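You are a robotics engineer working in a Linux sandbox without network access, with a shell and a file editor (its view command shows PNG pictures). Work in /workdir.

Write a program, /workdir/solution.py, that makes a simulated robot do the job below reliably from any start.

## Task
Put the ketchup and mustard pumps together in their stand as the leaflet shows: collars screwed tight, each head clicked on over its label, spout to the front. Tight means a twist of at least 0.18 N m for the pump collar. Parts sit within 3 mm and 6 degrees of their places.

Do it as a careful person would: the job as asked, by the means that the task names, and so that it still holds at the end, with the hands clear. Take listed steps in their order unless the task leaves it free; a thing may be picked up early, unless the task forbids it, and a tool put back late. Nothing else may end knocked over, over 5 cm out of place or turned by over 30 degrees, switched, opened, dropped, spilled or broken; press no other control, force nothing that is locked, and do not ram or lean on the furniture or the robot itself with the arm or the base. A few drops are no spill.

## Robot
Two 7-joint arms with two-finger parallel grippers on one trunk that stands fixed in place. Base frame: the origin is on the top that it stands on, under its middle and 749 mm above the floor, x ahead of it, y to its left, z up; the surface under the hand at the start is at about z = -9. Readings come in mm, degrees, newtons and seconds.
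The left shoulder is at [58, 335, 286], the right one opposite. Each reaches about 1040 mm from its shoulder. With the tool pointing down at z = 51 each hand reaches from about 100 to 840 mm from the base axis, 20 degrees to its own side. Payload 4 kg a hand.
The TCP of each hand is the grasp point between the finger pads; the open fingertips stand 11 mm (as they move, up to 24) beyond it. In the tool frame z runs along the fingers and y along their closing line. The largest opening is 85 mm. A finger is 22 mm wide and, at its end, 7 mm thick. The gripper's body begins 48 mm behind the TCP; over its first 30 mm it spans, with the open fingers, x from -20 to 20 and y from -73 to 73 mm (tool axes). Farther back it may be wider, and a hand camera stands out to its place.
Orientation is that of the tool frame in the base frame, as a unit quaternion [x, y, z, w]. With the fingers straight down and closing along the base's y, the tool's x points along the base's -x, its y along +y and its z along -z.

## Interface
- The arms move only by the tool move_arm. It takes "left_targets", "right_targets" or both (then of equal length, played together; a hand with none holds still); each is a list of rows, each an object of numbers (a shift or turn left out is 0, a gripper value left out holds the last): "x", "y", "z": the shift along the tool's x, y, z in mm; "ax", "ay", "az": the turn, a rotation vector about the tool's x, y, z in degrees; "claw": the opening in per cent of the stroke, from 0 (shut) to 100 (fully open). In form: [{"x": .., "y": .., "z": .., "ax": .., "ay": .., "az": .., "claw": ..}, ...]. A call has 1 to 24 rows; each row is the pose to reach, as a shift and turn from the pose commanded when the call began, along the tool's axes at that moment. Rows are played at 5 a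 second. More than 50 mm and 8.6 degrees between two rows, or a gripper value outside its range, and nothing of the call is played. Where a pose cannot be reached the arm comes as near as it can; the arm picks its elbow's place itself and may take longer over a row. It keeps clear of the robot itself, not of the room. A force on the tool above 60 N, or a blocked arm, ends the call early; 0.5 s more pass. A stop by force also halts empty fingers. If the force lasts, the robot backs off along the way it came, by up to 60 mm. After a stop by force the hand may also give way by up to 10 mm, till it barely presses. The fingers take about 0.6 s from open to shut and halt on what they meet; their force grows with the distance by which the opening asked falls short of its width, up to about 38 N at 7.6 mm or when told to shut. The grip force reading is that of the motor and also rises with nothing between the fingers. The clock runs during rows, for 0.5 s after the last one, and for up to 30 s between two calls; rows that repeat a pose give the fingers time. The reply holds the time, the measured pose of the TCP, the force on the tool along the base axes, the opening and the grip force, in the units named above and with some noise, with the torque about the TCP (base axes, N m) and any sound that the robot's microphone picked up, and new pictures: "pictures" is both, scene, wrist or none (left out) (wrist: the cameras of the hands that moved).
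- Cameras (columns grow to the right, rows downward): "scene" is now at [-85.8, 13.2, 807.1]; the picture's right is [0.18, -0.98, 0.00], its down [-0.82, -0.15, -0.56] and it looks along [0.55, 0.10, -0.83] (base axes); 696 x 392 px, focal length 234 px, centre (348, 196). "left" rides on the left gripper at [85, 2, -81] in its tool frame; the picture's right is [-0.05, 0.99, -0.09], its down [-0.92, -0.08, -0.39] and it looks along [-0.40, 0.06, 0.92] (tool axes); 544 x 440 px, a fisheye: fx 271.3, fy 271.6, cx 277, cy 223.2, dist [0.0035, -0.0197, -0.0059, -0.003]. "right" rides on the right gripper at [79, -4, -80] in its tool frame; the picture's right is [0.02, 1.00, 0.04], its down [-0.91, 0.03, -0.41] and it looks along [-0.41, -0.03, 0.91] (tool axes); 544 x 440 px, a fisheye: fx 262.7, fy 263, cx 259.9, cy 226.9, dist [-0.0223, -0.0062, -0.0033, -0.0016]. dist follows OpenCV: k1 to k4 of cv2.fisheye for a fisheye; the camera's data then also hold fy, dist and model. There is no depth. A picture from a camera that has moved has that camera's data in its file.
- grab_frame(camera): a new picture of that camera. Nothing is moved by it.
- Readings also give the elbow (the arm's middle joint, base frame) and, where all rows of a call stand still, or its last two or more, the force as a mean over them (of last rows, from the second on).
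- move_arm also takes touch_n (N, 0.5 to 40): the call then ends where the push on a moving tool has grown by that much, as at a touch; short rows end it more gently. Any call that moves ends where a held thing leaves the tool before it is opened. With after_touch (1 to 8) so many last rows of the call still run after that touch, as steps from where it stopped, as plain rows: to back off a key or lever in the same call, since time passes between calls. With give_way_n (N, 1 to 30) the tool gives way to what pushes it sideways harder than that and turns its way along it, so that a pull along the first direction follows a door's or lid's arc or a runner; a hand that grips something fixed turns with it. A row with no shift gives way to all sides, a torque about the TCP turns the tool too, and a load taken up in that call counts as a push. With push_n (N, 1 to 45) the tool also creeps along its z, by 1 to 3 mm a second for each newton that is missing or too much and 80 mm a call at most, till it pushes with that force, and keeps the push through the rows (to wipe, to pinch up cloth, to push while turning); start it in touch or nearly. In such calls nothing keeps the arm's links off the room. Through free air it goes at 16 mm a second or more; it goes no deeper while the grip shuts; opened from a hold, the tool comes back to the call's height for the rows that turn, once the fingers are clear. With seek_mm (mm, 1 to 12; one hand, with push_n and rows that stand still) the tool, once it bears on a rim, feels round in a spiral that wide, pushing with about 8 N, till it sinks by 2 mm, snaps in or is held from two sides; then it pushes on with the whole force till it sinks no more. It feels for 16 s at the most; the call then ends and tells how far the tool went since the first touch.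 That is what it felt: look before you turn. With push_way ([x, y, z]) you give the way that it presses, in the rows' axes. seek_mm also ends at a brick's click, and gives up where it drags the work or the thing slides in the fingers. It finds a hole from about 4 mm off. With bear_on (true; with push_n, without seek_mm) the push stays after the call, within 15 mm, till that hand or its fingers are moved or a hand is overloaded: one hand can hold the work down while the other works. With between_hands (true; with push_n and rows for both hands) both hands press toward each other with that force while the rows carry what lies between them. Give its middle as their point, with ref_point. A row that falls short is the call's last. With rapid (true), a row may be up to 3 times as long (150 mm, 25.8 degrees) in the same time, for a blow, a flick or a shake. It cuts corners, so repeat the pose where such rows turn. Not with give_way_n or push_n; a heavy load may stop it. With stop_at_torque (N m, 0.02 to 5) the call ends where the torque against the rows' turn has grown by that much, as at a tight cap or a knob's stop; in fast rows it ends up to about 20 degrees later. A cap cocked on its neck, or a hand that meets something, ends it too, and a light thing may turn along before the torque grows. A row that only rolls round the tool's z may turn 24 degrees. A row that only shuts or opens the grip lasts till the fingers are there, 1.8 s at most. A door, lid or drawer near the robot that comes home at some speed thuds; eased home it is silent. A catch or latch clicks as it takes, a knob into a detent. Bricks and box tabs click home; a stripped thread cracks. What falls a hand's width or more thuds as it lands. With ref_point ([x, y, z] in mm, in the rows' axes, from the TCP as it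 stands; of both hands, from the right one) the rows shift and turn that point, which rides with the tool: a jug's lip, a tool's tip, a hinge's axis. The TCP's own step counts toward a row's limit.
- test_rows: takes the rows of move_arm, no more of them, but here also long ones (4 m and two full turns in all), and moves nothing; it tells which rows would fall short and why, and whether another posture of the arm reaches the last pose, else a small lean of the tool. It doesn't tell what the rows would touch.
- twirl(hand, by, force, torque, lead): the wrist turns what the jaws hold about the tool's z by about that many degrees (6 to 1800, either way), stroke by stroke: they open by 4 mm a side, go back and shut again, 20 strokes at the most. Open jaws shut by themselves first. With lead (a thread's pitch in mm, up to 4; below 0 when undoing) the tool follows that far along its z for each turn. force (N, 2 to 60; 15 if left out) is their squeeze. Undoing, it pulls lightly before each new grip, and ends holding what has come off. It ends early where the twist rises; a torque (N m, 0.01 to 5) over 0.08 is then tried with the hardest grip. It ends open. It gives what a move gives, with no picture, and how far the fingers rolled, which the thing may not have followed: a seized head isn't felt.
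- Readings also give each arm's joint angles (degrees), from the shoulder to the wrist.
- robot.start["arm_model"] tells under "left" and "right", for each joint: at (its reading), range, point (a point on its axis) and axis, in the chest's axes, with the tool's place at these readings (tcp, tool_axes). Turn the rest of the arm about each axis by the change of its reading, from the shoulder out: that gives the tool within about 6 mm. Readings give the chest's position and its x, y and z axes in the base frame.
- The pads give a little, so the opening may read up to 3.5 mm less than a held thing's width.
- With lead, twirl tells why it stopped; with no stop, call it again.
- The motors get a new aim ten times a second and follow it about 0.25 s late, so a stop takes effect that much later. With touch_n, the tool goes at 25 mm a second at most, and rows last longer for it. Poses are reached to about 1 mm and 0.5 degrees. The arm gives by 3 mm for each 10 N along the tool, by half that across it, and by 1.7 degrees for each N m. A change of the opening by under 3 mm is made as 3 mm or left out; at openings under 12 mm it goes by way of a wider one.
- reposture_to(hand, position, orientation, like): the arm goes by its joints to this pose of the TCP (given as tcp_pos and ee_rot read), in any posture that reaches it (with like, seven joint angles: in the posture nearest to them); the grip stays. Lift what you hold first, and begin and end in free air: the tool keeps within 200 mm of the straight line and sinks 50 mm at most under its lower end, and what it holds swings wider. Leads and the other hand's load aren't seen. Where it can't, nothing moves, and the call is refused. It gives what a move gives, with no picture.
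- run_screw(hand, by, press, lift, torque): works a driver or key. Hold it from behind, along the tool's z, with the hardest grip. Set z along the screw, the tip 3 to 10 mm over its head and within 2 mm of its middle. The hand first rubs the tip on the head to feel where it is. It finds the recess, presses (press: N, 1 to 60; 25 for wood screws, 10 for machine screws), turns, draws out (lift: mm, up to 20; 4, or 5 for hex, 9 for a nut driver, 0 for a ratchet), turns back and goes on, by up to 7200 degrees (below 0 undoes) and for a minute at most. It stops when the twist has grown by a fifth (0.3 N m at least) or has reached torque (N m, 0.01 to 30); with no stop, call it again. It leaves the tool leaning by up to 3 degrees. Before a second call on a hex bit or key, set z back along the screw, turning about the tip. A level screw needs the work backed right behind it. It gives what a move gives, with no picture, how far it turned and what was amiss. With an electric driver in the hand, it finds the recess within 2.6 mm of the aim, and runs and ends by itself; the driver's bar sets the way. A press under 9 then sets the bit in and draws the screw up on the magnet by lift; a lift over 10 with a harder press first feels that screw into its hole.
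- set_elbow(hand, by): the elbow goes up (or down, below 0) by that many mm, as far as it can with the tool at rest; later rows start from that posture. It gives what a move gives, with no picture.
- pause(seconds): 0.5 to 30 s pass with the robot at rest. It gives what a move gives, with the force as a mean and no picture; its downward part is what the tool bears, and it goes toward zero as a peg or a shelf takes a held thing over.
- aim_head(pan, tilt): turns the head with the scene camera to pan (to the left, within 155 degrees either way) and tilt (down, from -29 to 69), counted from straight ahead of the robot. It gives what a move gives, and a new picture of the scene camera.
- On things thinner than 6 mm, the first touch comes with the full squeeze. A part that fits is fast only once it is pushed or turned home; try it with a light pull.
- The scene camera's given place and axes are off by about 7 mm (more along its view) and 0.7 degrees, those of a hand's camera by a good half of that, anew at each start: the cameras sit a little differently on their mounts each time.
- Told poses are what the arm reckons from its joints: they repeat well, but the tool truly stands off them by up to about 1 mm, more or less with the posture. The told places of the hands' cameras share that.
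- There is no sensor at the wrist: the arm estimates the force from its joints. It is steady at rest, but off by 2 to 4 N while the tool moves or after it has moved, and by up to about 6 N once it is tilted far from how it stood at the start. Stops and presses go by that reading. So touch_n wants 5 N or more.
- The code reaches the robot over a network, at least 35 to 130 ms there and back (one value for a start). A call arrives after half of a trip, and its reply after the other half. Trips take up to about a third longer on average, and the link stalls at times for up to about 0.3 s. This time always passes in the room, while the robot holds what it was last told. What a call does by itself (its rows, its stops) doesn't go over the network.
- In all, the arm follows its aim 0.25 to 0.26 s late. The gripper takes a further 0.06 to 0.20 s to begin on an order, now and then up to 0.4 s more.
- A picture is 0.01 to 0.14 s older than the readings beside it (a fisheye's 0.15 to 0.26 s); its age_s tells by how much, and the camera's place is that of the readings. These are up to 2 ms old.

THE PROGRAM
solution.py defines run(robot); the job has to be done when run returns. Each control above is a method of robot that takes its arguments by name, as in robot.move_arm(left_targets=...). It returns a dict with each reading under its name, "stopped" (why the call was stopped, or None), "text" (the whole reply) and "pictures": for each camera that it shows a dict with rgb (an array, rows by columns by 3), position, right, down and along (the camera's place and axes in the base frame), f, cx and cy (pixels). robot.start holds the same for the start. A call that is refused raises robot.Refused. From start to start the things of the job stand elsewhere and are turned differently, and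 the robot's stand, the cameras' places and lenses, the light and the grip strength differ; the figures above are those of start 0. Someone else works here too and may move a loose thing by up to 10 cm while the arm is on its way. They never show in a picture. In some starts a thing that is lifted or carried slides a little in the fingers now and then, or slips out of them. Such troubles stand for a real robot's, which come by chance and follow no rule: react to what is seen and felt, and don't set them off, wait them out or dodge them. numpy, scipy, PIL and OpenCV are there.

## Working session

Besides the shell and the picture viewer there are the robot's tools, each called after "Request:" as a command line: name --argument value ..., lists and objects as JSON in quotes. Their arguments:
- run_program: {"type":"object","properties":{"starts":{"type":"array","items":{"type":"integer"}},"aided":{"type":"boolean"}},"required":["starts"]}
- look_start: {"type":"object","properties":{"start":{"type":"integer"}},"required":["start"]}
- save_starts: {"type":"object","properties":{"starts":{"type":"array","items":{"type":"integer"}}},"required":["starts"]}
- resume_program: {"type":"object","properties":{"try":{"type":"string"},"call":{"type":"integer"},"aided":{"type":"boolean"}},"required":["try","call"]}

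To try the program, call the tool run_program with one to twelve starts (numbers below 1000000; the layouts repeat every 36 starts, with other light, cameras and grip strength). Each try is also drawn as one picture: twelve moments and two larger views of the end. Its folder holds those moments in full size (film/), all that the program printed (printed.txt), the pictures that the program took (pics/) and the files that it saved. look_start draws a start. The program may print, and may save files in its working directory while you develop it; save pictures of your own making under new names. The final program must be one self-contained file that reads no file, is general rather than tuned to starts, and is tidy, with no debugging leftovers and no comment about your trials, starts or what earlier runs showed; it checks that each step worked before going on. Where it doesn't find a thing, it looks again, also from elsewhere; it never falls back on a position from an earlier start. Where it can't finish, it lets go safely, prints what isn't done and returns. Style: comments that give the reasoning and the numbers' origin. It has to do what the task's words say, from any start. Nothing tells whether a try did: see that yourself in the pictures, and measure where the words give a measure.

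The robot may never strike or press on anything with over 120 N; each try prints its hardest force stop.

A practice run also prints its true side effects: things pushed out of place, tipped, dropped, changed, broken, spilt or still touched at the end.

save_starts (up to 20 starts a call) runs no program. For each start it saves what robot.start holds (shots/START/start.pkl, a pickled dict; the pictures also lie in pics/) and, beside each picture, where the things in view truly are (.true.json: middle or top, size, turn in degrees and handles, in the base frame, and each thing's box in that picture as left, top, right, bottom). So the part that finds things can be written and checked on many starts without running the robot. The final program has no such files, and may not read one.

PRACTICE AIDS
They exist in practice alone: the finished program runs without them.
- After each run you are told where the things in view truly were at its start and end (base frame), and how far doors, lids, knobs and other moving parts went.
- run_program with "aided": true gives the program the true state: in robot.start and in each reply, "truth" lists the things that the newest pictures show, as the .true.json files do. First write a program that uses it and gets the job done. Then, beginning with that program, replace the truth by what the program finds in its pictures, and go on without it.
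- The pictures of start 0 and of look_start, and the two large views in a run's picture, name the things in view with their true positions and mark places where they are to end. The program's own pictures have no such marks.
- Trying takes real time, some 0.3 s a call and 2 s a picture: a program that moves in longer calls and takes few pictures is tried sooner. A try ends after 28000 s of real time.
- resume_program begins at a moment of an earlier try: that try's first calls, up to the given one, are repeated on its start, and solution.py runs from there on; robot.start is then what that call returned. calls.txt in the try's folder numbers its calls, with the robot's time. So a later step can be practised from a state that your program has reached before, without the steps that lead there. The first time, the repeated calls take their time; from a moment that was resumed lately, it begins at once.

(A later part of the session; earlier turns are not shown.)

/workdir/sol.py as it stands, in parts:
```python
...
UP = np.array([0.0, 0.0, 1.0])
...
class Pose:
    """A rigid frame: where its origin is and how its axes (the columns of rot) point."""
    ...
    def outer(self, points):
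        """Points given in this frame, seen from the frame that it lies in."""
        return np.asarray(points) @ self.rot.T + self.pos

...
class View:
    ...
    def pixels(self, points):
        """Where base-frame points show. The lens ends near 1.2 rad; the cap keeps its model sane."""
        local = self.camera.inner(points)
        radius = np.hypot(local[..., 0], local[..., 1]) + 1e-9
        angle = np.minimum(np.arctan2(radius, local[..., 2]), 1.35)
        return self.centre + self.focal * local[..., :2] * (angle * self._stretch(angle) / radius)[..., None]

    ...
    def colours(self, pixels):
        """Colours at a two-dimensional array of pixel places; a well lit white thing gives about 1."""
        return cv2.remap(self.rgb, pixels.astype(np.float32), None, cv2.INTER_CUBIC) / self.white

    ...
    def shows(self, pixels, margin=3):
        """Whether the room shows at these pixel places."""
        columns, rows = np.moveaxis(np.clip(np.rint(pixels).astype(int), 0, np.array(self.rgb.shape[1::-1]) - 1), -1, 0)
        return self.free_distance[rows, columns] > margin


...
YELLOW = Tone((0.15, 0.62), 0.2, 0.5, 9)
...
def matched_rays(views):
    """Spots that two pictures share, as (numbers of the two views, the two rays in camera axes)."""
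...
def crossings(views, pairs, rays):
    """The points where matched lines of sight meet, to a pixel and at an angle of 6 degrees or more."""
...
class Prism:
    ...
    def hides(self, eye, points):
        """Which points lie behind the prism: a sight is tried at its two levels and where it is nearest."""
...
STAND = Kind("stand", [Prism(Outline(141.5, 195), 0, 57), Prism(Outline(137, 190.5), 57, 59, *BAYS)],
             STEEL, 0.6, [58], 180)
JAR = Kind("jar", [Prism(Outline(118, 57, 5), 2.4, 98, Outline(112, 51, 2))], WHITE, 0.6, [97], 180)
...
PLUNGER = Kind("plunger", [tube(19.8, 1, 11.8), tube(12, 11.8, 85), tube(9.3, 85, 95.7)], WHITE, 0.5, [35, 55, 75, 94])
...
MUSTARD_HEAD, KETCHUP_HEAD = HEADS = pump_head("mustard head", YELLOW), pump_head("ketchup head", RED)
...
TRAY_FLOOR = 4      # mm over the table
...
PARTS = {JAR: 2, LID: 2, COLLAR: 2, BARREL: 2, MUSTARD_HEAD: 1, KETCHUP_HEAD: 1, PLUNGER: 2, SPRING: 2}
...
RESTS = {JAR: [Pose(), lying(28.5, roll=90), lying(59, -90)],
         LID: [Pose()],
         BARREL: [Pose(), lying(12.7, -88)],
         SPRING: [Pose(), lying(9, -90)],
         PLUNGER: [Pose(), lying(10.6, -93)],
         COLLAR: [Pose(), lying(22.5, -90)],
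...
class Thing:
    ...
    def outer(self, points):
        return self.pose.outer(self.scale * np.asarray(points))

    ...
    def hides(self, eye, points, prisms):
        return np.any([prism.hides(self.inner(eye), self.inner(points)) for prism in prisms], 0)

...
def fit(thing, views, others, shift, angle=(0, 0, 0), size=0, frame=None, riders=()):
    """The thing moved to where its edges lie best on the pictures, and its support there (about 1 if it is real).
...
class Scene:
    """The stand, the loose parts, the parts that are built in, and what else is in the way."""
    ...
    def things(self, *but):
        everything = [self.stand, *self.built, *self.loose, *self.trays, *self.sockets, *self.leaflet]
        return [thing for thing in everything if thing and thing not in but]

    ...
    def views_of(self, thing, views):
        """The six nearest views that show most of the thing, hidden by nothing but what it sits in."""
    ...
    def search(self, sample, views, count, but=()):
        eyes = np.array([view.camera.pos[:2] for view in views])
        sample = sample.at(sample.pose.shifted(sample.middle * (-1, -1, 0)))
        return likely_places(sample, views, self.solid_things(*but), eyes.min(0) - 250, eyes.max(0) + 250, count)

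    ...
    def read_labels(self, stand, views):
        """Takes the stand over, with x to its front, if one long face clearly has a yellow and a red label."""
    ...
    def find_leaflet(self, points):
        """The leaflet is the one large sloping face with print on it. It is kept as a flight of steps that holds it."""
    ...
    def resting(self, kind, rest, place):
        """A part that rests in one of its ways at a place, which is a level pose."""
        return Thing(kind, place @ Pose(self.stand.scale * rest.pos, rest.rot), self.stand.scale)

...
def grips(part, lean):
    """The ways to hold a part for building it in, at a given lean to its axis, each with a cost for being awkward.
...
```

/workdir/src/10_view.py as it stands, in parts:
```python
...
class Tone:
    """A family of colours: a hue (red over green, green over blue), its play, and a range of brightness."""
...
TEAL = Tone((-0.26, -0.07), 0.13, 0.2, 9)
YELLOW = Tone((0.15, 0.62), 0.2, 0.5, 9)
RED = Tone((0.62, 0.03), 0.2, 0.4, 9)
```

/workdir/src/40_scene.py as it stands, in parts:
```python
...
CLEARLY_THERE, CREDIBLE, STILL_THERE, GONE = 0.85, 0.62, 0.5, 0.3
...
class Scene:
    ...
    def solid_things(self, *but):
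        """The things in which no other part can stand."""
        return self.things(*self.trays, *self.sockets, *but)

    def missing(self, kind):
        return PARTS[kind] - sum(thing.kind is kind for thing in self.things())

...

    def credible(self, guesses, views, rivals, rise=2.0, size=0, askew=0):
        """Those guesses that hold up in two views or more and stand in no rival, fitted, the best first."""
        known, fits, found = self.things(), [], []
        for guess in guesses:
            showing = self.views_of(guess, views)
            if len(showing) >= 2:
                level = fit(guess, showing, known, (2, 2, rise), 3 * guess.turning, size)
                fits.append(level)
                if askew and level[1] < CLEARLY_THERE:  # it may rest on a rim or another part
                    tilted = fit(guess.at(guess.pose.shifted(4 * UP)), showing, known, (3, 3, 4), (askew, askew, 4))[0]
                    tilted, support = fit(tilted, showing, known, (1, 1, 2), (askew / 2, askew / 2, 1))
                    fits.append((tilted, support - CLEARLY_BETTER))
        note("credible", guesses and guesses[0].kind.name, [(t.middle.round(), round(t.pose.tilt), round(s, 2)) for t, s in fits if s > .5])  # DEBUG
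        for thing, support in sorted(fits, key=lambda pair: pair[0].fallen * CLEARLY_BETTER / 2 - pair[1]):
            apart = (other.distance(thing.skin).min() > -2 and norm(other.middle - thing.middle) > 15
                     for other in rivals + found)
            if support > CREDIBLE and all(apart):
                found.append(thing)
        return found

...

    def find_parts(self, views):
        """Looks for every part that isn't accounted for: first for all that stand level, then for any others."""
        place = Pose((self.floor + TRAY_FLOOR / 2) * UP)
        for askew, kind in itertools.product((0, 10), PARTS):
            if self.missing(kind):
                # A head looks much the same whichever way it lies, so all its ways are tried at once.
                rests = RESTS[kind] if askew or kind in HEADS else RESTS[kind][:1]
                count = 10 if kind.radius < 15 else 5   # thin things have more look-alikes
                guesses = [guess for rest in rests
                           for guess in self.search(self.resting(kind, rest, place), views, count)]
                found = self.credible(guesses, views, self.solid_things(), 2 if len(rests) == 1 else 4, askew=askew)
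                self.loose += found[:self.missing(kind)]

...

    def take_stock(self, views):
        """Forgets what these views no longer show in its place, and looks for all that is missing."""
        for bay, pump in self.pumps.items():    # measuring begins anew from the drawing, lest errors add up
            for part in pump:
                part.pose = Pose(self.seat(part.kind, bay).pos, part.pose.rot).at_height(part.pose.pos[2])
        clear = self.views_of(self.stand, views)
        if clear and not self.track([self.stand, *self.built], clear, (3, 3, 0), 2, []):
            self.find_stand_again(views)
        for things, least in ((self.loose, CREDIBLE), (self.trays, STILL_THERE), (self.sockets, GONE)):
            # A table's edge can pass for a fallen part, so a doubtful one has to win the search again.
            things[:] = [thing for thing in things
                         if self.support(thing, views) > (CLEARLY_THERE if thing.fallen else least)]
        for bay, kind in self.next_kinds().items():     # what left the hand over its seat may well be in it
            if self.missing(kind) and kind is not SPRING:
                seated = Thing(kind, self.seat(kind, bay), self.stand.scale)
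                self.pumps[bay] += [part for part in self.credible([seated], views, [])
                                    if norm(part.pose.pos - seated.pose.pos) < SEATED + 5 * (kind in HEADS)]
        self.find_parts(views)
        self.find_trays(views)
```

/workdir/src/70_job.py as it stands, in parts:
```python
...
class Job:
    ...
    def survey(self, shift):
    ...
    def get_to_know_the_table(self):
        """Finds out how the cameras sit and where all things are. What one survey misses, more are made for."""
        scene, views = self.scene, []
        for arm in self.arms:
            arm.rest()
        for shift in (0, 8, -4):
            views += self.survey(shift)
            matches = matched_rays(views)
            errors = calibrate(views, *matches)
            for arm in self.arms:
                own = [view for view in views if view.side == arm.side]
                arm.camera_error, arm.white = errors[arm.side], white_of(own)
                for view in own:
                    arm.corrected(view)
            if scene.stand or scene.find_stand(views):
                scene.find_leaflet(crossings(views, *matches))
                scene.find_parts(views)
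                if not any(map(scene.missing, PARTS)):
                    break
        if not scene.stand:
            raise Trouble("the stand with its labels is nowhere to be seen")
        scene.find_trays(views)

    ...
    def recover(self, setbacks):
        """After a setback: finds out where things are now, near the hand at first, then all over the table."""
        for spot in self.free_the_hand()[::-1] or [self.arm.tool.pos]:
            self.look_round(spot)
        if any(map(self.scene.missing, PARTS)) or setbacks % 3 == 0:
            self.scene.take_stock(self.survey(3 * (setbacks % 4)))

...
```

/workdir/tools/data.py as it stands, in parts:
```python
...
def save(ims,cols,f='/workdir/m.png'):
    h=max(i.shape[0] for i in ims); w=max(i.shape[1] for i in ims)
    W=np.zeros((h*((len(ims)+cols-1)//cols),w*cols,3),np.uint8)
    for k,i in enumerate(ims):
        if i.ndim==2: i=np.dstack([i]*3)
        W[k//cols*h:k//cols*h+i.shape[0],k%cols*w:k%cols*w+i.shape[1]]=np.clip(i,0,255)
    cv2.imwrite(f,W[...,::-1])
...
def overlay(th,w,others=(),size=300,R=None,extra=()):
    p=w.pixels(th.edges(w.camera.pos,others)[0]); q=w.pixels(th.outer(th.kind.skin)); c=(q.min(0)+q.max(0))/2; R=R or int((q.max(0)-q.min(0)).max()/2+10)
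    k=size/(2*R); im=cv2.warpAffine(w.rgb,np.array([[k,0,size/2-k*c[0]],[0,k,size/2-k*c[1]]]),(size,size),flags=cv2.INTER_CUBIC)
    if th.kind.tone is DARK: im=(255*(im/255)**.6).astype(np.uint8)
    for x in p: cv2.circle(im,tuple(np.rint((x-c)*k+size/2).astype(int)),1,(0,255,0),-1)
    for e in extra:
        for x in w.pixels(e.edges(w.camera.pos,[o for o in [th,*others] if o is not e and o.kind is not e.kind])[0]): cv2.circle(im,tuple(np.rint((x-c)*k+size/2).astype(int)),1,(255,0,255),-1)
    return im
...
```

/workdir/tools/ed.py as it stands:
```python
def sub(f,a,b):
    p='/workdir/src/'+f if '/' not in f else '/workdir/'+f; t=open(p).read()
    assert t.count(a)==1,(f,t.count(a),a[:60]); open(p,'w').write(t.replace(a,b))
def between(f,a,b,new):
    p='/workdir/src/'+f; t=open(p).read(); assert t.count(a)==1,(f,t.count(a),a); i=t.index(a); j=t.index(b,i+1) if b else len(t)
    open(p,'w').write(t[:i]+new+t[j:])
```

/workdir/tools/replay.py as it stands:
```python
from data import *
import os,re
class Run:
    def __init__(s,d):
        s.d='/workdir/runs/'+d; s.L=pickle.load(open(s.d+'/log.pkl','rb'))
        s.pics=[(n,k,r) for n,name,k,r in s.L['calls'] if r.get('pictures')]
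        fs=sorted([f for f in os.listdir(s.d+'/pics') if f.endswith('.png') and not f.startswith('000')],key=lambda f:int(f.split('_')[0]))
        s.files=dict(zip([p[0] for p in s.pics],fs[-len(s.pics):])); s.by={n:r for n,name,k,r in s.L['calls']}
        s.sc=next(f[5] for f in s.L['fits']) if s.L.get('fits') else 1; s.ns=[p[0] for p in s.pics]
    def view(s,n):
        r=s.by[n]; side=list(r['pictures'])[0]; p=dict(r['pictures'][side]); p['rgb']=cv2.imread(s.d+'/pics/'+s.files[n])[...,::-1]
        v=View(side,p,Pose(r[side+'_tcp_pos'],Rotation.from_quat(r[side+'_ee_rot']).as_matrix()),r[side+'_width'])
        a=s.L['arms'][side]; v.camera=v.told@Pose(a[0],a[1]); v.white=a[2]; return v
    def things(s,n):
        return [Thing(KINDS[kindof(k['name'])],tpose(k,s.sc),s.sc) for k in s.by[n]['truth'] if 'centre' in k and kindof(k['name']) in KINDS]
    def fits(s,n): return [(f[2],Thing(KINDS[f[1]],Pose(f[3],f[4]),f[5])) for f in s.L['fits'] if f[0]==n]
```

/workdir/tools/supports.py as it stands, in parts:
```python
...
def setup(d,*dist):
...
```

```bash
cd /workdir/tools && python3 - <<'P'
from supports import *
R={k:[] for k in HEADS}
for d in sorted(sum([glob.glob(f'/workdir/runs/{n}*') for n in ('019','020','025','029','031','035')],[])):
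    if not os.path.exists(d+'/log.pkl'): continue
    r,V,U=setup(d.split('/')[-1]); sc=Scene(); sc.loose=U
    for t in U:
        if t.kind in HEADS:
            for v in sc.views_of(t,V)[:4]:
                p=v.pixels(t.outer(np.array([[[x,y,27] for x in(-5,0,5) for y in(-5,0,5)]],float)))
                if v.shows(p).all() and not any(o.hides(v.camera.pos,t.outer([[0,0,27.]]),o.kind.solids)[0] for o in U if o is not t):
                    c=np.median(v.colours(p)[0],0); l=c.max(); raw=c*v.white
                    R[t.kind].append([int(d.split('start')[-1]),*raw,l,(c[0]-c[1])/(l+.1),(c[1]-c[2])/(l+.1),t.kind.tone(c)])
for k,r in R.items():
    r=np.array(r); print(k.name,len(r)); m=r[:,1:4].max(1)
    for a,b in((0,190),(190,220),(220,240),(240,250),(250,300)):
        s=r[(m>=a)&(m<b)]
        if len(s): print(a,b,len(s),np.percentile(s[:,4:],[5,50,95],axis=0).T.round(2).tolist())
    print(r[np.argsort(r[:,-1])[:12]])
P
```

```text
mustard head 173
0 190 10 [[0.91, 0.94, 1.07], [0.1, 0.12, 0.22], [0.47, 0.63, 0.7], [0.7, 0.95, 0.98]]
190 220 74 [[0.92, 1.02, 1.16], [0.08, 0.15, 0.2], [0.34, 0.58, 0.74], [0.38, 0.9, 0.99]]
220 240 50 [[0.98, 1.09, 1.21], [0.07, 0.12, 0.19], [0.38, 0.53, 0.68], [0.5, 0.87, 0.97]]
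240 250 17 [[1.05, 1.16, 1.22], [0.07, 0.13, 0.19], [0.27, 0.56, 0.71], [0.21, 0.9, 0.99]]
250 300 22 [[1.0, 1.16, 1.27], [-0.01, 0.07, 0.19], [0.28, 0.44, 0.69], [0.23, 0.6, 0.98]]
[[100.   254.   254.   164.     1.01  -0.01   0.2    0.08]
 [ 19.   219.   186.   131.     1.08   0.1    0.2    0.1 ]
 [130.   221.   188.   138.     1.04   0.14   0.2    0.12]
 [116.   212.   183.   130.     1.09   0.11   0.22   0.14]
 [ 65.   200.   161.   112.     0.85   0.07   0.24   0.15]
 [ 94.   243.   223.   140.     0.99   0.07   0.25   0.16]
 [ 65.   243.   213.   134.     1.06   0.12   0.27   0.22]
 [ 58.   250.   232.   156.     1.24   0.07   0.28   0.23]
 [ 58.   250.   232.   156.     1.25   0.07   0.28   0.23]
 [100.   252.   254.   136.     1.01  -0.02   0.32   0.23]
 [100.   255.   245.   130.     1.     0.02   0.32   0.26]
 [111.   255.   255.   154.     1.15   0.05   0.31   0.26]]
ketchup head 171
0 190 82 [[0.72, 0.85, 0.96], [0.51, 0.62, 0.72], [-0.07, 0.02, 0.14], [0.73, 0.91, 0.99]]
190 220 60 [[0.82, 0.94, 1.1], [0.41, 0.65, 0.72], [-0.1, 0.04, 0.17], [0.57, 0.86, 0.98]]
220 240 23 [[0.89, 1.02, 1.15], [0.24, 0.65, 0.75], [-0.09, 0.01, 0.15], [0.17, 0.83, 0.97]]
240 250 4 [[0.96, 0.98, 1.14], [0.47, 0.52, 0.53], [-0.11, -0.09, 0.1], [0.64, 0.71, 0.77]]
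250 300 2 [[0.99, 0.99, 1.0], [0.41, 0.48, 0.56], [-0.1, -0.07, -0.05], [0.52, 0.65, 0.77]]
[[ 14.   231.   181.   177.     0.94   0.17  -0.03   0.08]
 [108.   231.   178.   176.     1.15   0.23   0.01   0.15]
 [116.   190.   144.   144.     1.02   0.25  -0.03   0.17]
 [ 36.   201.   124.   124.     1.06   0.33  -0.04   0.32]
 [115.   235.   144.   126.     1.16   0.33   0.06   0.34]
 [114.   251.   129.   127.     0.99   0.4   -0.04   0.51]
 [ 43.   198.   101.   108.     0.93   0.41  -0.05   0.53]
 [ 59.   212.    50.     0.     1.     0.67   0.24   0.57]
 [115.   219.   114.    93.     1.08   0.41   0.08   0.57]
 [ 98.   214.   109.    97.     1.07   0.42   0.01   0.6 ]
 [223.   248.   111.   120.     1.17   0.46  -0.07   0.63]
 [ 18.   192.    62.    14.     0.94   0.63   0.21   0.66]]
```

```bash
cd /workdir/tools && cat > yellow.py <<'P'
from supports import *
O=[(.15,.62),(.12,.54),(.11,.49),(.1,.44)]; A=[]
for d in sorted(sum([glob.glob(f'/workdir/runs/{n}*') for n in sys.argv[1:]],[])):
    r,V,U=setup(d.split('/')[-1]); sc=Scene(); h=next(t for t in U if t.kind is MUSTARD_HEAD); st=next(t for t in U if t.kind is STAND)
    sc.stand=st; sc.loose=[t for t in U if t is not st]; sc.find_leaflet(crossings(V,*matched_rays(V))); row=[]
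    for o in O:
        YELLOW.hue=o; true=fit(h,sc.views_of(h,V),sc.things(h),(2,2,2),3*h.turning)[1]
        L=[]; sol.note=lambda *a:L.append(a); s2=Scene(); s2.read_labels(st,V); lab=sorted(L[0][1])[-2:]
        f=0
        if o in(O[0],O[2]):
            G=[g for rest in RESTS[MUSTARD_HEAD][::3] for g in sc.search(sc.resting(MUSTARD_HEAD,rest,Pose((sc.floor+2)*UP)),V,4)]
            f=max([0]+[fit(g,vs,sc.things(),(2,2,4),3*g.turning)[1] for g in G if len(vs:=sc.views_of(g,V))>1])
        row+=[true,f,*lab]
    A.append(row); print(d[-12:],np.array(row),flush=True)
print(np.percentile(A,[0,50,100],axis=0))
P
(python3 yellow.py 025 029 > /tmp/y1.txt 2>&1 & python3 yellow.py 031 035 > /tmp/y2.txt 2>&1; wait); cat /tmp/y1.txt /tmp/y2.txt
```

```text
025_start108 [1.17 0.23 0.01 0.47 1.25 0.   0.01 0.53 1.24 0.25 0.02 0.53 1.19 0.   0.02 0.51]
025_start109 [0.96 0.23 0.01 0.64 1.09 0.   0.02 0.6  1.15 0.34 0.03 0.57 1.18 0.   0.03 0.52]
025_start110 [0.89 0.26 0.01 0.66 0.95 0.   0.02 0.63 0.94 0.32 0.02 0.62 0.91 0.   0.03 0.65]
025_start111 [0.93 0.25 0.   0.57 1.1  0.   0.01 0.66 1.19 0.28 0.01 0.68 1.24 0.   0.02 0.66]
025_start112 [1.18 0.25 0.01 0.64 1.3  0.   0.02 0.61 1.32 0.27 0.02 0.58 1.3  0.   0.03 0.52]
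025_start113 [1.14 0.33 0.01 0.69 1.21 0.   0.01 0.68 1.2  0.42 0.02 0.63 1.16 0.   0.03 0.63]
025_start114 [0.99 0.28 0.   0.56 1.14 0.   0.01 0.65 1.21 0.34 0.01 0.68 1.24 0.   0.02 0.67]
025_start115 [1.23 0.43 0.01 0.69 1.33 0.   0.02 0.69 1.34 0.28 0.02 0.65 1.31 0.   0.03 0.68]
025_start116 [0.99 0.23 0.01 0.76 1.13 0.   0.03 0.7  1.2  0.24 0.04 0.69 1.21 0.   0.05 0.63]
025_start117 [0.94 0.27 0.01 0.48 1.11 0.   0.01 0.57 1.2  0.31 0.02 0.6  1.26 0.   0.03 0.62]
/029_start57 [1.24 0.31 0.01 0.61 1.3  0.   0.01 0.58 1.28 0.27 0.02 0.55 1.23 0.   0.03 0.5 ]
/029_start58 [1.08 0.22 0.01 0.65 1.18 0.   0.02 0.67 1.2  0.21 0.02 0.67 1.17 0.   0.03 0.63]
/029_start59 [1.23 0.24 0.01 0.65 1.24 0.   0.02 0.63 1.19 0.29 0.03 0.63 1.11 0.   0.03 0.62]
/029_start63 [1.06 0.26 0.01 0.5  1.22 0.   0.01 0.6  1.28 0.29 0.02 0.63 1.29 0.   0.03 0.63]
/029_start64 [1.05 0.27 0.01 0.68 1.14 0.   0.02 0.66 1.16 0.33 0.02 0.67 1.14 0.   0.03 0.65]
/029_start65 [0.92 0.23 0.   0.57 1.1  0.   0.01 0.64 1.19 0.24 0.01 0.64 1.26 0.   0.02 0.62]
[[0.89 0.22 0.   0.47 0.95 0.   0.01 0.53 0.94 0.21 0.01 0.53 0.91 0.   0.02 0.5 ]
 [1.06 0.25 0.01 0.64 1.16 0.   0.02 0.63 1.2  0.28 0.02 0.63 1.22 0.   0.03 0.63]
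 [1.24 0.43 0.01 0.76 1.33 0.   0.03 0.7  1.34 0.42 0.04 0.69 1.31 0.   0.05 0.68]]
031_start129 [1.2  0.23 0.01 0.64 1.28 0.   0.02 0.62 1.28 0.18 0.03 0.58 1.23 0.   0.03 0.53]
031_start130 [0.88 0.25 0.   0.71 1.04 0.   0.   0.67 1.14 0.31 0.   0.66 1.21 0.   0.   0.63]
/031_start58 [1.09 0.22 0.01 0.67 1.21 0.   0.02 0.7  1.23 0.24 0.02 0.69 1.22 0.   0.03 0.65]
/031_start62 [1.   0.22 0.01 0.75 1.15 0.   0.02 0.71 1.2  0.   0.03 0.68 1.22 0.   0.03 0.67]
/031_start93 [1.19 0.27 0.01 0.57 1.29 0.   0.01 0.55 1.29 0.27 0.02 0.53 1.25 0.   0.03 0.48]
/031_start94 [0.91 0.22 0.01 0.82 1.07 0.   0.02 0.8  1.14 0.27 0.03 0.76 1.19 0.   0.04 0.77]
035_start100 [0.6  0.25 0.01 0.46 0.72 0.   0.01 0.47 0.81 0.34 0.02 0.47 0.9  0.   0.02 0.47]
035_start165 [1.14 0.22 0.   0.65 1.2  0.   0.01 0.67 1.19 0.21 0.01 0.65 1.14 0.   0.02 0.64]
035_start223 [1.1  0.34 0.01 0.59 1.24 0.   0.02 0.58 1.29 0.44 0.02 0.57 1.31 0.   0.02 0.52]
/035_start66 [1.17 0.27 0.01 0.67 1.28 0.   0.02 0.72 1.31 0.3  0.02 0.74 1.3  0.   0.03 0.73]
/035_start67 [0.94 0.26 0.01 0.55 1.1  0.   0.01 0.54 1.18 0.4  0.01 0.53 1.24 0.   0.02 0.5 ]
/035_start70 [0.91 0.22 0.01 0.56 1.06 0.   0.01 0.63 1.14 0.3  0.02 0.66 1.18 0.   0.03 0.67]
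/035_start71 [1.07 0.29 0.01 0.64 1.18 0.   0.02 0.62 1.2  0.35 0.02 0.61 1.18 0.   0.03 0.57]
/035_start98 [1.27 0.3  0.01 0.59 1.33 0.   0.02 0.65 1.3  0.32 0.03 0.66 1.24 0.   0.03 0.66]
[[0.6  0.22 0.   0.46 0.72 0.   0.   0.47 0.81 0.   0.   0.47 0.9  0.   0.   0.47]
 [1.08 0.25 0.01 0.64 1.19 0.   0.02 0.64 1.2  0.3  0.02 0.66 1.22 0.   0.03 0.63]
 [1.27 0.34 0.01 0.82 1.33 0.   0.02 0.8  1.31 0.44 0.03 0.76 1.31 0.   0.04 0.77]]
```

```bash
cd /workdir/tools && cat > tones.py <<'P'
from supports import *
O={KETCHUP_HEAD:[dict(hue=h) for h in((.62,.03),(.56,.02),(.5,.02),(.44,.02))],JAR:[dict(darkest=x) for x in(.75,.65,.55,.45)],PLUNGER:[dict(darkest=x) for x in(.65,.55,.45,.75)]}; A=[]
for d in sorted(sum([glob.glob(f'/workdir/runs/{n}*') for n in sys.argv[1:]],[])):
    r,V,U=setup(d.split('/')[-1]); sc=Scene(); sc.loose=U; row=[]
    for k,os_ in O.items():
        for o in os_:
            k.tone.__dict__.update(o); row.append(min(fit(h,sc.views_of(h,V),sc.things(h),(2,2,2),3*h.turning)[1] for h in U if h.kind is k))
    A.append(row)
    if '100' in d: print(np.array(row))
print(np.percentile(A,[0,10,50,100],axis=0))
P
(python3 tones.py 025 029 > /tmp/y1.txt 2>&1 & python3 tones.py 031 035 > /tmp/y2.txt 2>&1; wait); cat /tmp/y1.txt /tmp/y2.txt; grep -E "^    (jar|stand|lid|collar|plunger|spring|barrel|ketchup head) x" ../runs/035_start100/log.txt | awk '{k=$1; v=($1=="ketchup")?$4:$3; if(!(k in m)||v<m[k])m[k]=v} END{for(k in m)print k,m[k]}'
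```

```text
[[0.9  0.98 1.03 1.   0.85 0.86 0.86 0.86 0.88 0.88 0.88 0.86]
 [0.95 1.03 1.06 1.02 0.89 0.9  0.9  0.91 0.97 0.98 0.98 0.95]
 [1.09 1.12 1.12 1.07 0.99 1.01 1.03 1.03 1.08 1.08 1.08 1.05]
 [1.25 1.27 1.23 1.16 1.12 1.15 1.18 1.18 1.19 1.21 1.21 1.16]]
[0.91 0.98 0.99 0.97 0.66 0.69 0.7  0.7  0.88 0.88 0.88 0.86]
[[0.91 0.98 0.95 0.86 0.66 0.69 0.7  0.7  0.88 0.88 0.88 0.86]
 [0.95 1.   1.   0.97 0.82 0.85 0.85 0.86 0.92 0.92 0.92 0.92]
 [1.06 1.1  1.1  1.03 0.88 0.89 0.9  0.9  1.   1.   1.   0.99]
 [1.26 1.27 1.24 1.15 1.11 1.15 1.17 1.17 1.2  1.2  1.2  1.19]]
jar 0.47
barrel 0.77
stand 0.69
lid 0.84
ketchup 0.82
plunger 0.56
spring 0.87
collar 0.83
```

```bash
cd /workdir; grep -E "^    (jar|plunger) x|PLAN (jar|lid|plunger|collar|ket)|SEATED (jar|plunger)" runs/035_start100/log.txt | cut -c1-110 | head -50; python3 - <<'P'
import sys; sys.path.insert(0,'tools')
from replay import *
r=Run('035_start100')
ns=[f[0] for f in r.L['fits'] if f[1]=='jar']; ns=sorted(set(ns))
ims=[]
for n in ns[6:12]:
    v=r.view(n); t=[t for l,t in r.fits(n) if t.kind is JAR][-1]; ims.append(overlay(t,v,size=330))
save(ims,3)
P
```

```text
    PLAN jar right ketchup head cost 0.6 lean 0/0 width 56 open 70
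    jar x1 0.81 moved [0.3 0. 0. ] err [-0.7 -0. -0.9] yaw -0.6 tilt 0.0/0
    jar x1 0.86 moved [ 0.2 -0.1 1. ] err [-0.5 -0.1 0.1] yaw -0.5 tilt 0.0/0
    jar x1 0.86 moved [-0.2 -0.2 0. ] err [-0.7 -0.3 0.1] yaw -0.4 tilt 0.0/0
    jar x1 0.88 moved [0.2 0. 0.6] err [-0.5 -0.3 0.7] yaw -0.5 tilt 0.0/0
    jar x1 0.81 moved [ 0. -0. 2.3] err [ 0.6 -0.6 1.4] yaw -0.2 tilt 0.0/0
    SEATED jar [ 0. -0. 2.3] angle 0.1
    PLAN jar left mustard head cost 0.2 lean 0/0 width 56 open 70
    jar x1 0.74 moved [ 0.4 -0.6 0. ] err [-0.3 -0.1 0.1] yaw 0.1 tilt 0.0/0
    jar x1 0.74 moved [-0. -0. -0.] err [-0.3 -0.1 0. ] yaw 0.1 tilt 0.0/0
    jar x1 0.90 moved [-0.1 -0. 0. ] err [-0.5 -0.1 0. ] yaw -0.0 tilt 0.0/0
    jar x1 0.84 moved [ 0. 0. -0.] err [-0.4 -0.1 0. ] yaw -0.0 tilt 0.0/0
    jar x1 0.63 moved [ 0.6 -0. 1.7] err [-0.6 0.2 0.8] yaw -0.4 tilt 0.0/0
    SEATED jar [ 0.6 -0. 1.7] angle 0.3
    PLAN lid left mustard head cost 0.1 lean 0/0 width 35 open 49
    jar x1 0.60 moved [-0.3 -0.2 0. ] err [-1.1 0.3 -0.9] yaw -0.3 tilt 0.0/0
    jar x1 0.60 moved [-0.3 -0.1 0. ] err [-1.1 0.4 -0.9] yaw -0.4 tilt 0.0/0
    jar x1 0.70 moved [ 0. -0.1 0. ] err [-0.4 0.2 -0.9] yaw -0.4 tilt 0.0/0
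    jar x1 0.70 moved [ 0. -0.1 0. ] err [-0.4 0.2 -0.9] yaw -0.4 tilt 0.0/0
    PLAN lid left ketchup head cost 0.1 lean 0/0 width 35 open 49
    jar x1 0.62 moved [ 0.2 0.4 -0. ] err [-0.2 0.3 -0.9] yaw -0.1 tilt 0.0/0
    jar x1 0.62 moved [ 0.2 0.4 -0. ] err [-0.2 0.4 -0.9] yaw -0.2 tilt 0.0/0
    jar x1 0.49 moved [ 0.2 -0. 0. ] err [ 0.1 -0.1 -0.9] yaw 0.0 tilt 0.0/0
    jar x1 0.47 moved [0.2 0.1 0. ] err [ 0. 0. -0.9] yaw -0.2 tilt 0.0/0
    jar x2 1.12 moved [ 0.1 -0.4 0. ] err [-0.4 0.3 -0.9] yaw -0.4 tilt 0.0/0
    jar x2 1.15 moved [ 0.1 -0.1 0. ] err [-0.6 0.3 -0.9] yaw -0.4 tilt 0.0/0
    jar x2 1.12 moved [0.4 0.7 0. ] err [ 0.8 -0.1 -0.9] yaw 0.1 tilt 0.0/0
    jar x2 1.09 moved [ 0.1 0.2 -0. ] err [ 0.9 -0.5 -0.9] yaw 0.0 tilt 0.0/0
    jar x3 1.13 moved [ 0.1 -0.2 0. ] err [ 0. 0.1 -0.9] yaw -0.0 tilt 0.0/0
    jar x3 1.19 moved [-0. -0.1 0. ] err [ 0.3 0.1 -0.9] yaw -0.1 tilt 0.0/0
    jar x3 1.28 moved [ 0.3 -0.2 0. ] err [-1. 0.2 -0.9] yaw -0.3 tilt 0.0/0
    jar x3 1.29 moved [0.1 0. 0. ] err [-0.5 0.3 -0.9] yaw -0.3 tilt 0.0/0
    PLAN plunger left ketchup head cost 0.0 lean 0/0 width 12 open 26
    plunger x1 0.68 moved [-0.4 0.1 0. ] err [-0.9 0.4 -1.5] yaw 0.0 tilt 0.0/0
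    plunger x1 0.68 moved [-0. 0. 0.] err [-0.9 0.4 -1.5] yaw 0.0 tilt 0.0/0
    plunger x1 0.83 moved [ 0. -0.2 0. ] err [-0.9 0.2 -1.5] yaw 0.0 tilt 0.0/0
    plunger x1 0.78 moved [0.1 0.1 0.2] err [-0.8 0.2 -1.3] yaw 0.0 tilt 0.0/0
    jar x4 1.19 moved [ 0.2 -0.1 -0. ] err [ 0.3 0.4 -0.9] yaw -0.1 tilt 0.0/0
    jar x4 1.22 moved [-0.1 -0.1 0. ] err [ 0.1 0.3 -0.9] yaw -0.1 tilt 0.0/0
    plunger x1 0.64 moved [ 0.6 -0.3 1. ] err [ 0.3 -0.2 -0.1] yaw 0.0 tilt 0.0/0
    SEATED plunger [ 0.6 -0.3 1. ] angle 0.0
    PLAN plunger left mustard head cost 0.1 lean 0/0 width 12 open 26
    plunger x1 0.86 moved [0.1 0.6 0. ] err [-0.7 0.3 -1.4] yaw 0.0 tilt 0.0/0
    plunger x1 0.86 moved [ 0. -0. 0.] err [-0.7 0.3 -1.4] yaw 0.0 tilt 0.0/0
    plunger x1 0.75 moved [-0. 0.1 0. ] err [-0.7 0.4 -1.4] yaw 0.0 tilt 0.0/0
    plunger x1 0.81 moved [ 0. -0.1 0.1] err [-0.7 0.3 -1.3] yaw 0.0 tilt 0.0/0
    jar x4 1.18 moved [ 0.3 -0.2 0. ] err [-0.5 0.3 -0.9] yaw -0.3 tilt 0.0/0
    jar x4 1.26 moved [ 0.1 -0. 0. ] err [-0.5 0.2 -0.9] yaw -0.3 tilt 0.0/0
    plunger x1 0.77 moved [ 0.6 -0.4 2.1] err [ 0.5 -0.2 0.9] yaw 0.0 tilt 0.0/0
    SEATED plunger [ 0.6 -0.4 2.1] angle 0.0
```

View /workdir/m.png

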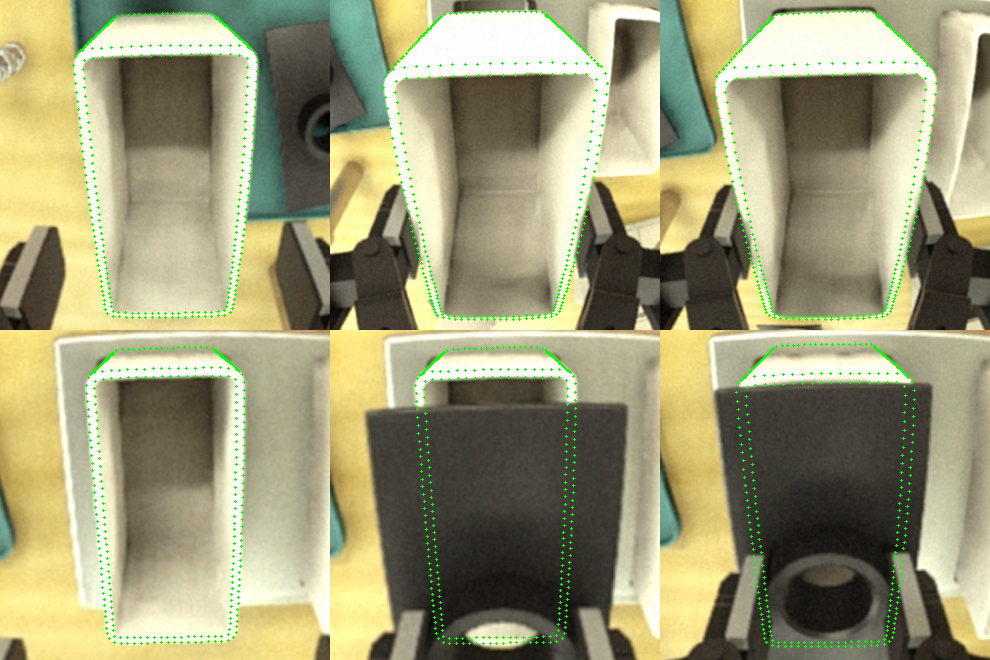

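```bash
cd /workdir && python3 - <<'P'
import sys; sys.path.insert(0,'tools')
from ed import *
sub('10_view.py','''YELLOW = Tone((0.15, 0.62), 0.2, 0.5, 9)
RED = Tone((0.62, 0.03), 0.2, 0.4, 9)''','''YELLOW = Tone((0.11, 0.49), 0.2, 0.5, 9)    # paler than the plastic is, since gloss and overexposure wash it out
RED = Tone((0.54, 0.02), 0.2, 0.4, 9)       # likewise''')
sub('40_scene.py','rise=2.0, size=0, askew=0):','rise=2.0, size=0, askew=0, least=CREDIBLE):')
sub('40_scene.py','            if support > CREDIBLE and all(apart):','            if support > least and all(apart):')
between('40_scene.py','    def find_parts(self, views):','            if self.missing(kind):\n','''    def find_parts(self, views, last_resort):
        """Looks for every part that isn't accounted for: first for all that stand level, then for any others.

        As a last resort, the best of the faint matches will do; the hand looks closer before it grips.
        """
        place = Pose((self.floor + TRAY_FLOOR / 2) * UP)
        passes = [(0, CREDIBLE), (10, CREDIBLE)] + [(0, STILL_THERE)] * last_resort
        for (askew, least), kind in itertools.product(passes, PARTS):
''')
sub('40_scene.py','''                found = self.credible(guesses, views, self.solid_things(), 2 if len(rests) == 1 else 4, askew=askew)
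''','''                rise = 2 if len(rests) == 1 else 4
                found = self.credible(guesses, views, self.solid_things(), rise, askew=askew, least=least)
''')
sub('40_scene.py','    def take_stock(self, views):','    def take_stock(self, views, last_resort=False):')
sub('40_scene.py','''        self.find_parts(views)
''','''        self.find_parts(views, last_resort)
''')
sub('70_job.py','''        for shift in (0, 8, -4):
''','''        for shift, last_resort in ((0, False), (8, False), (-4, True)):
''')
sub('70_job.py','scene.find_parts(views)','scene.find_parts(views, last_resort)')
sub('70_job.py','self.scene.take_stock(self.survey(3 * (setbacks % 4)))','self.scene.take_stock(self.survey(3 * (setbacks % 4)), last_resort=setbacks % 3 == 0)')
P
tools/build.sh dev/log.py; grep -n "find_parts" tools/*.py dev/*.py | head
```

```text
tools/findtest.py:6:    t0=time.time(); v,T,tr=world(d); S=Scene(); S.find_stand(v); S.find_leaflet(crossings(v,*matched_rays(v))); S.find_parts(v); t1=time.time(); S.find_trays(v)
tools/refind.py:1:# refind.py kind run:lo-hi ... : Scene.find_parts for one kind with the rest known from truth
tools/refind.py:15:    S.missing=lambda k:int(k is kind and len(S.loose)==n0); t0=time.time(); S.find_parts(V)
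```

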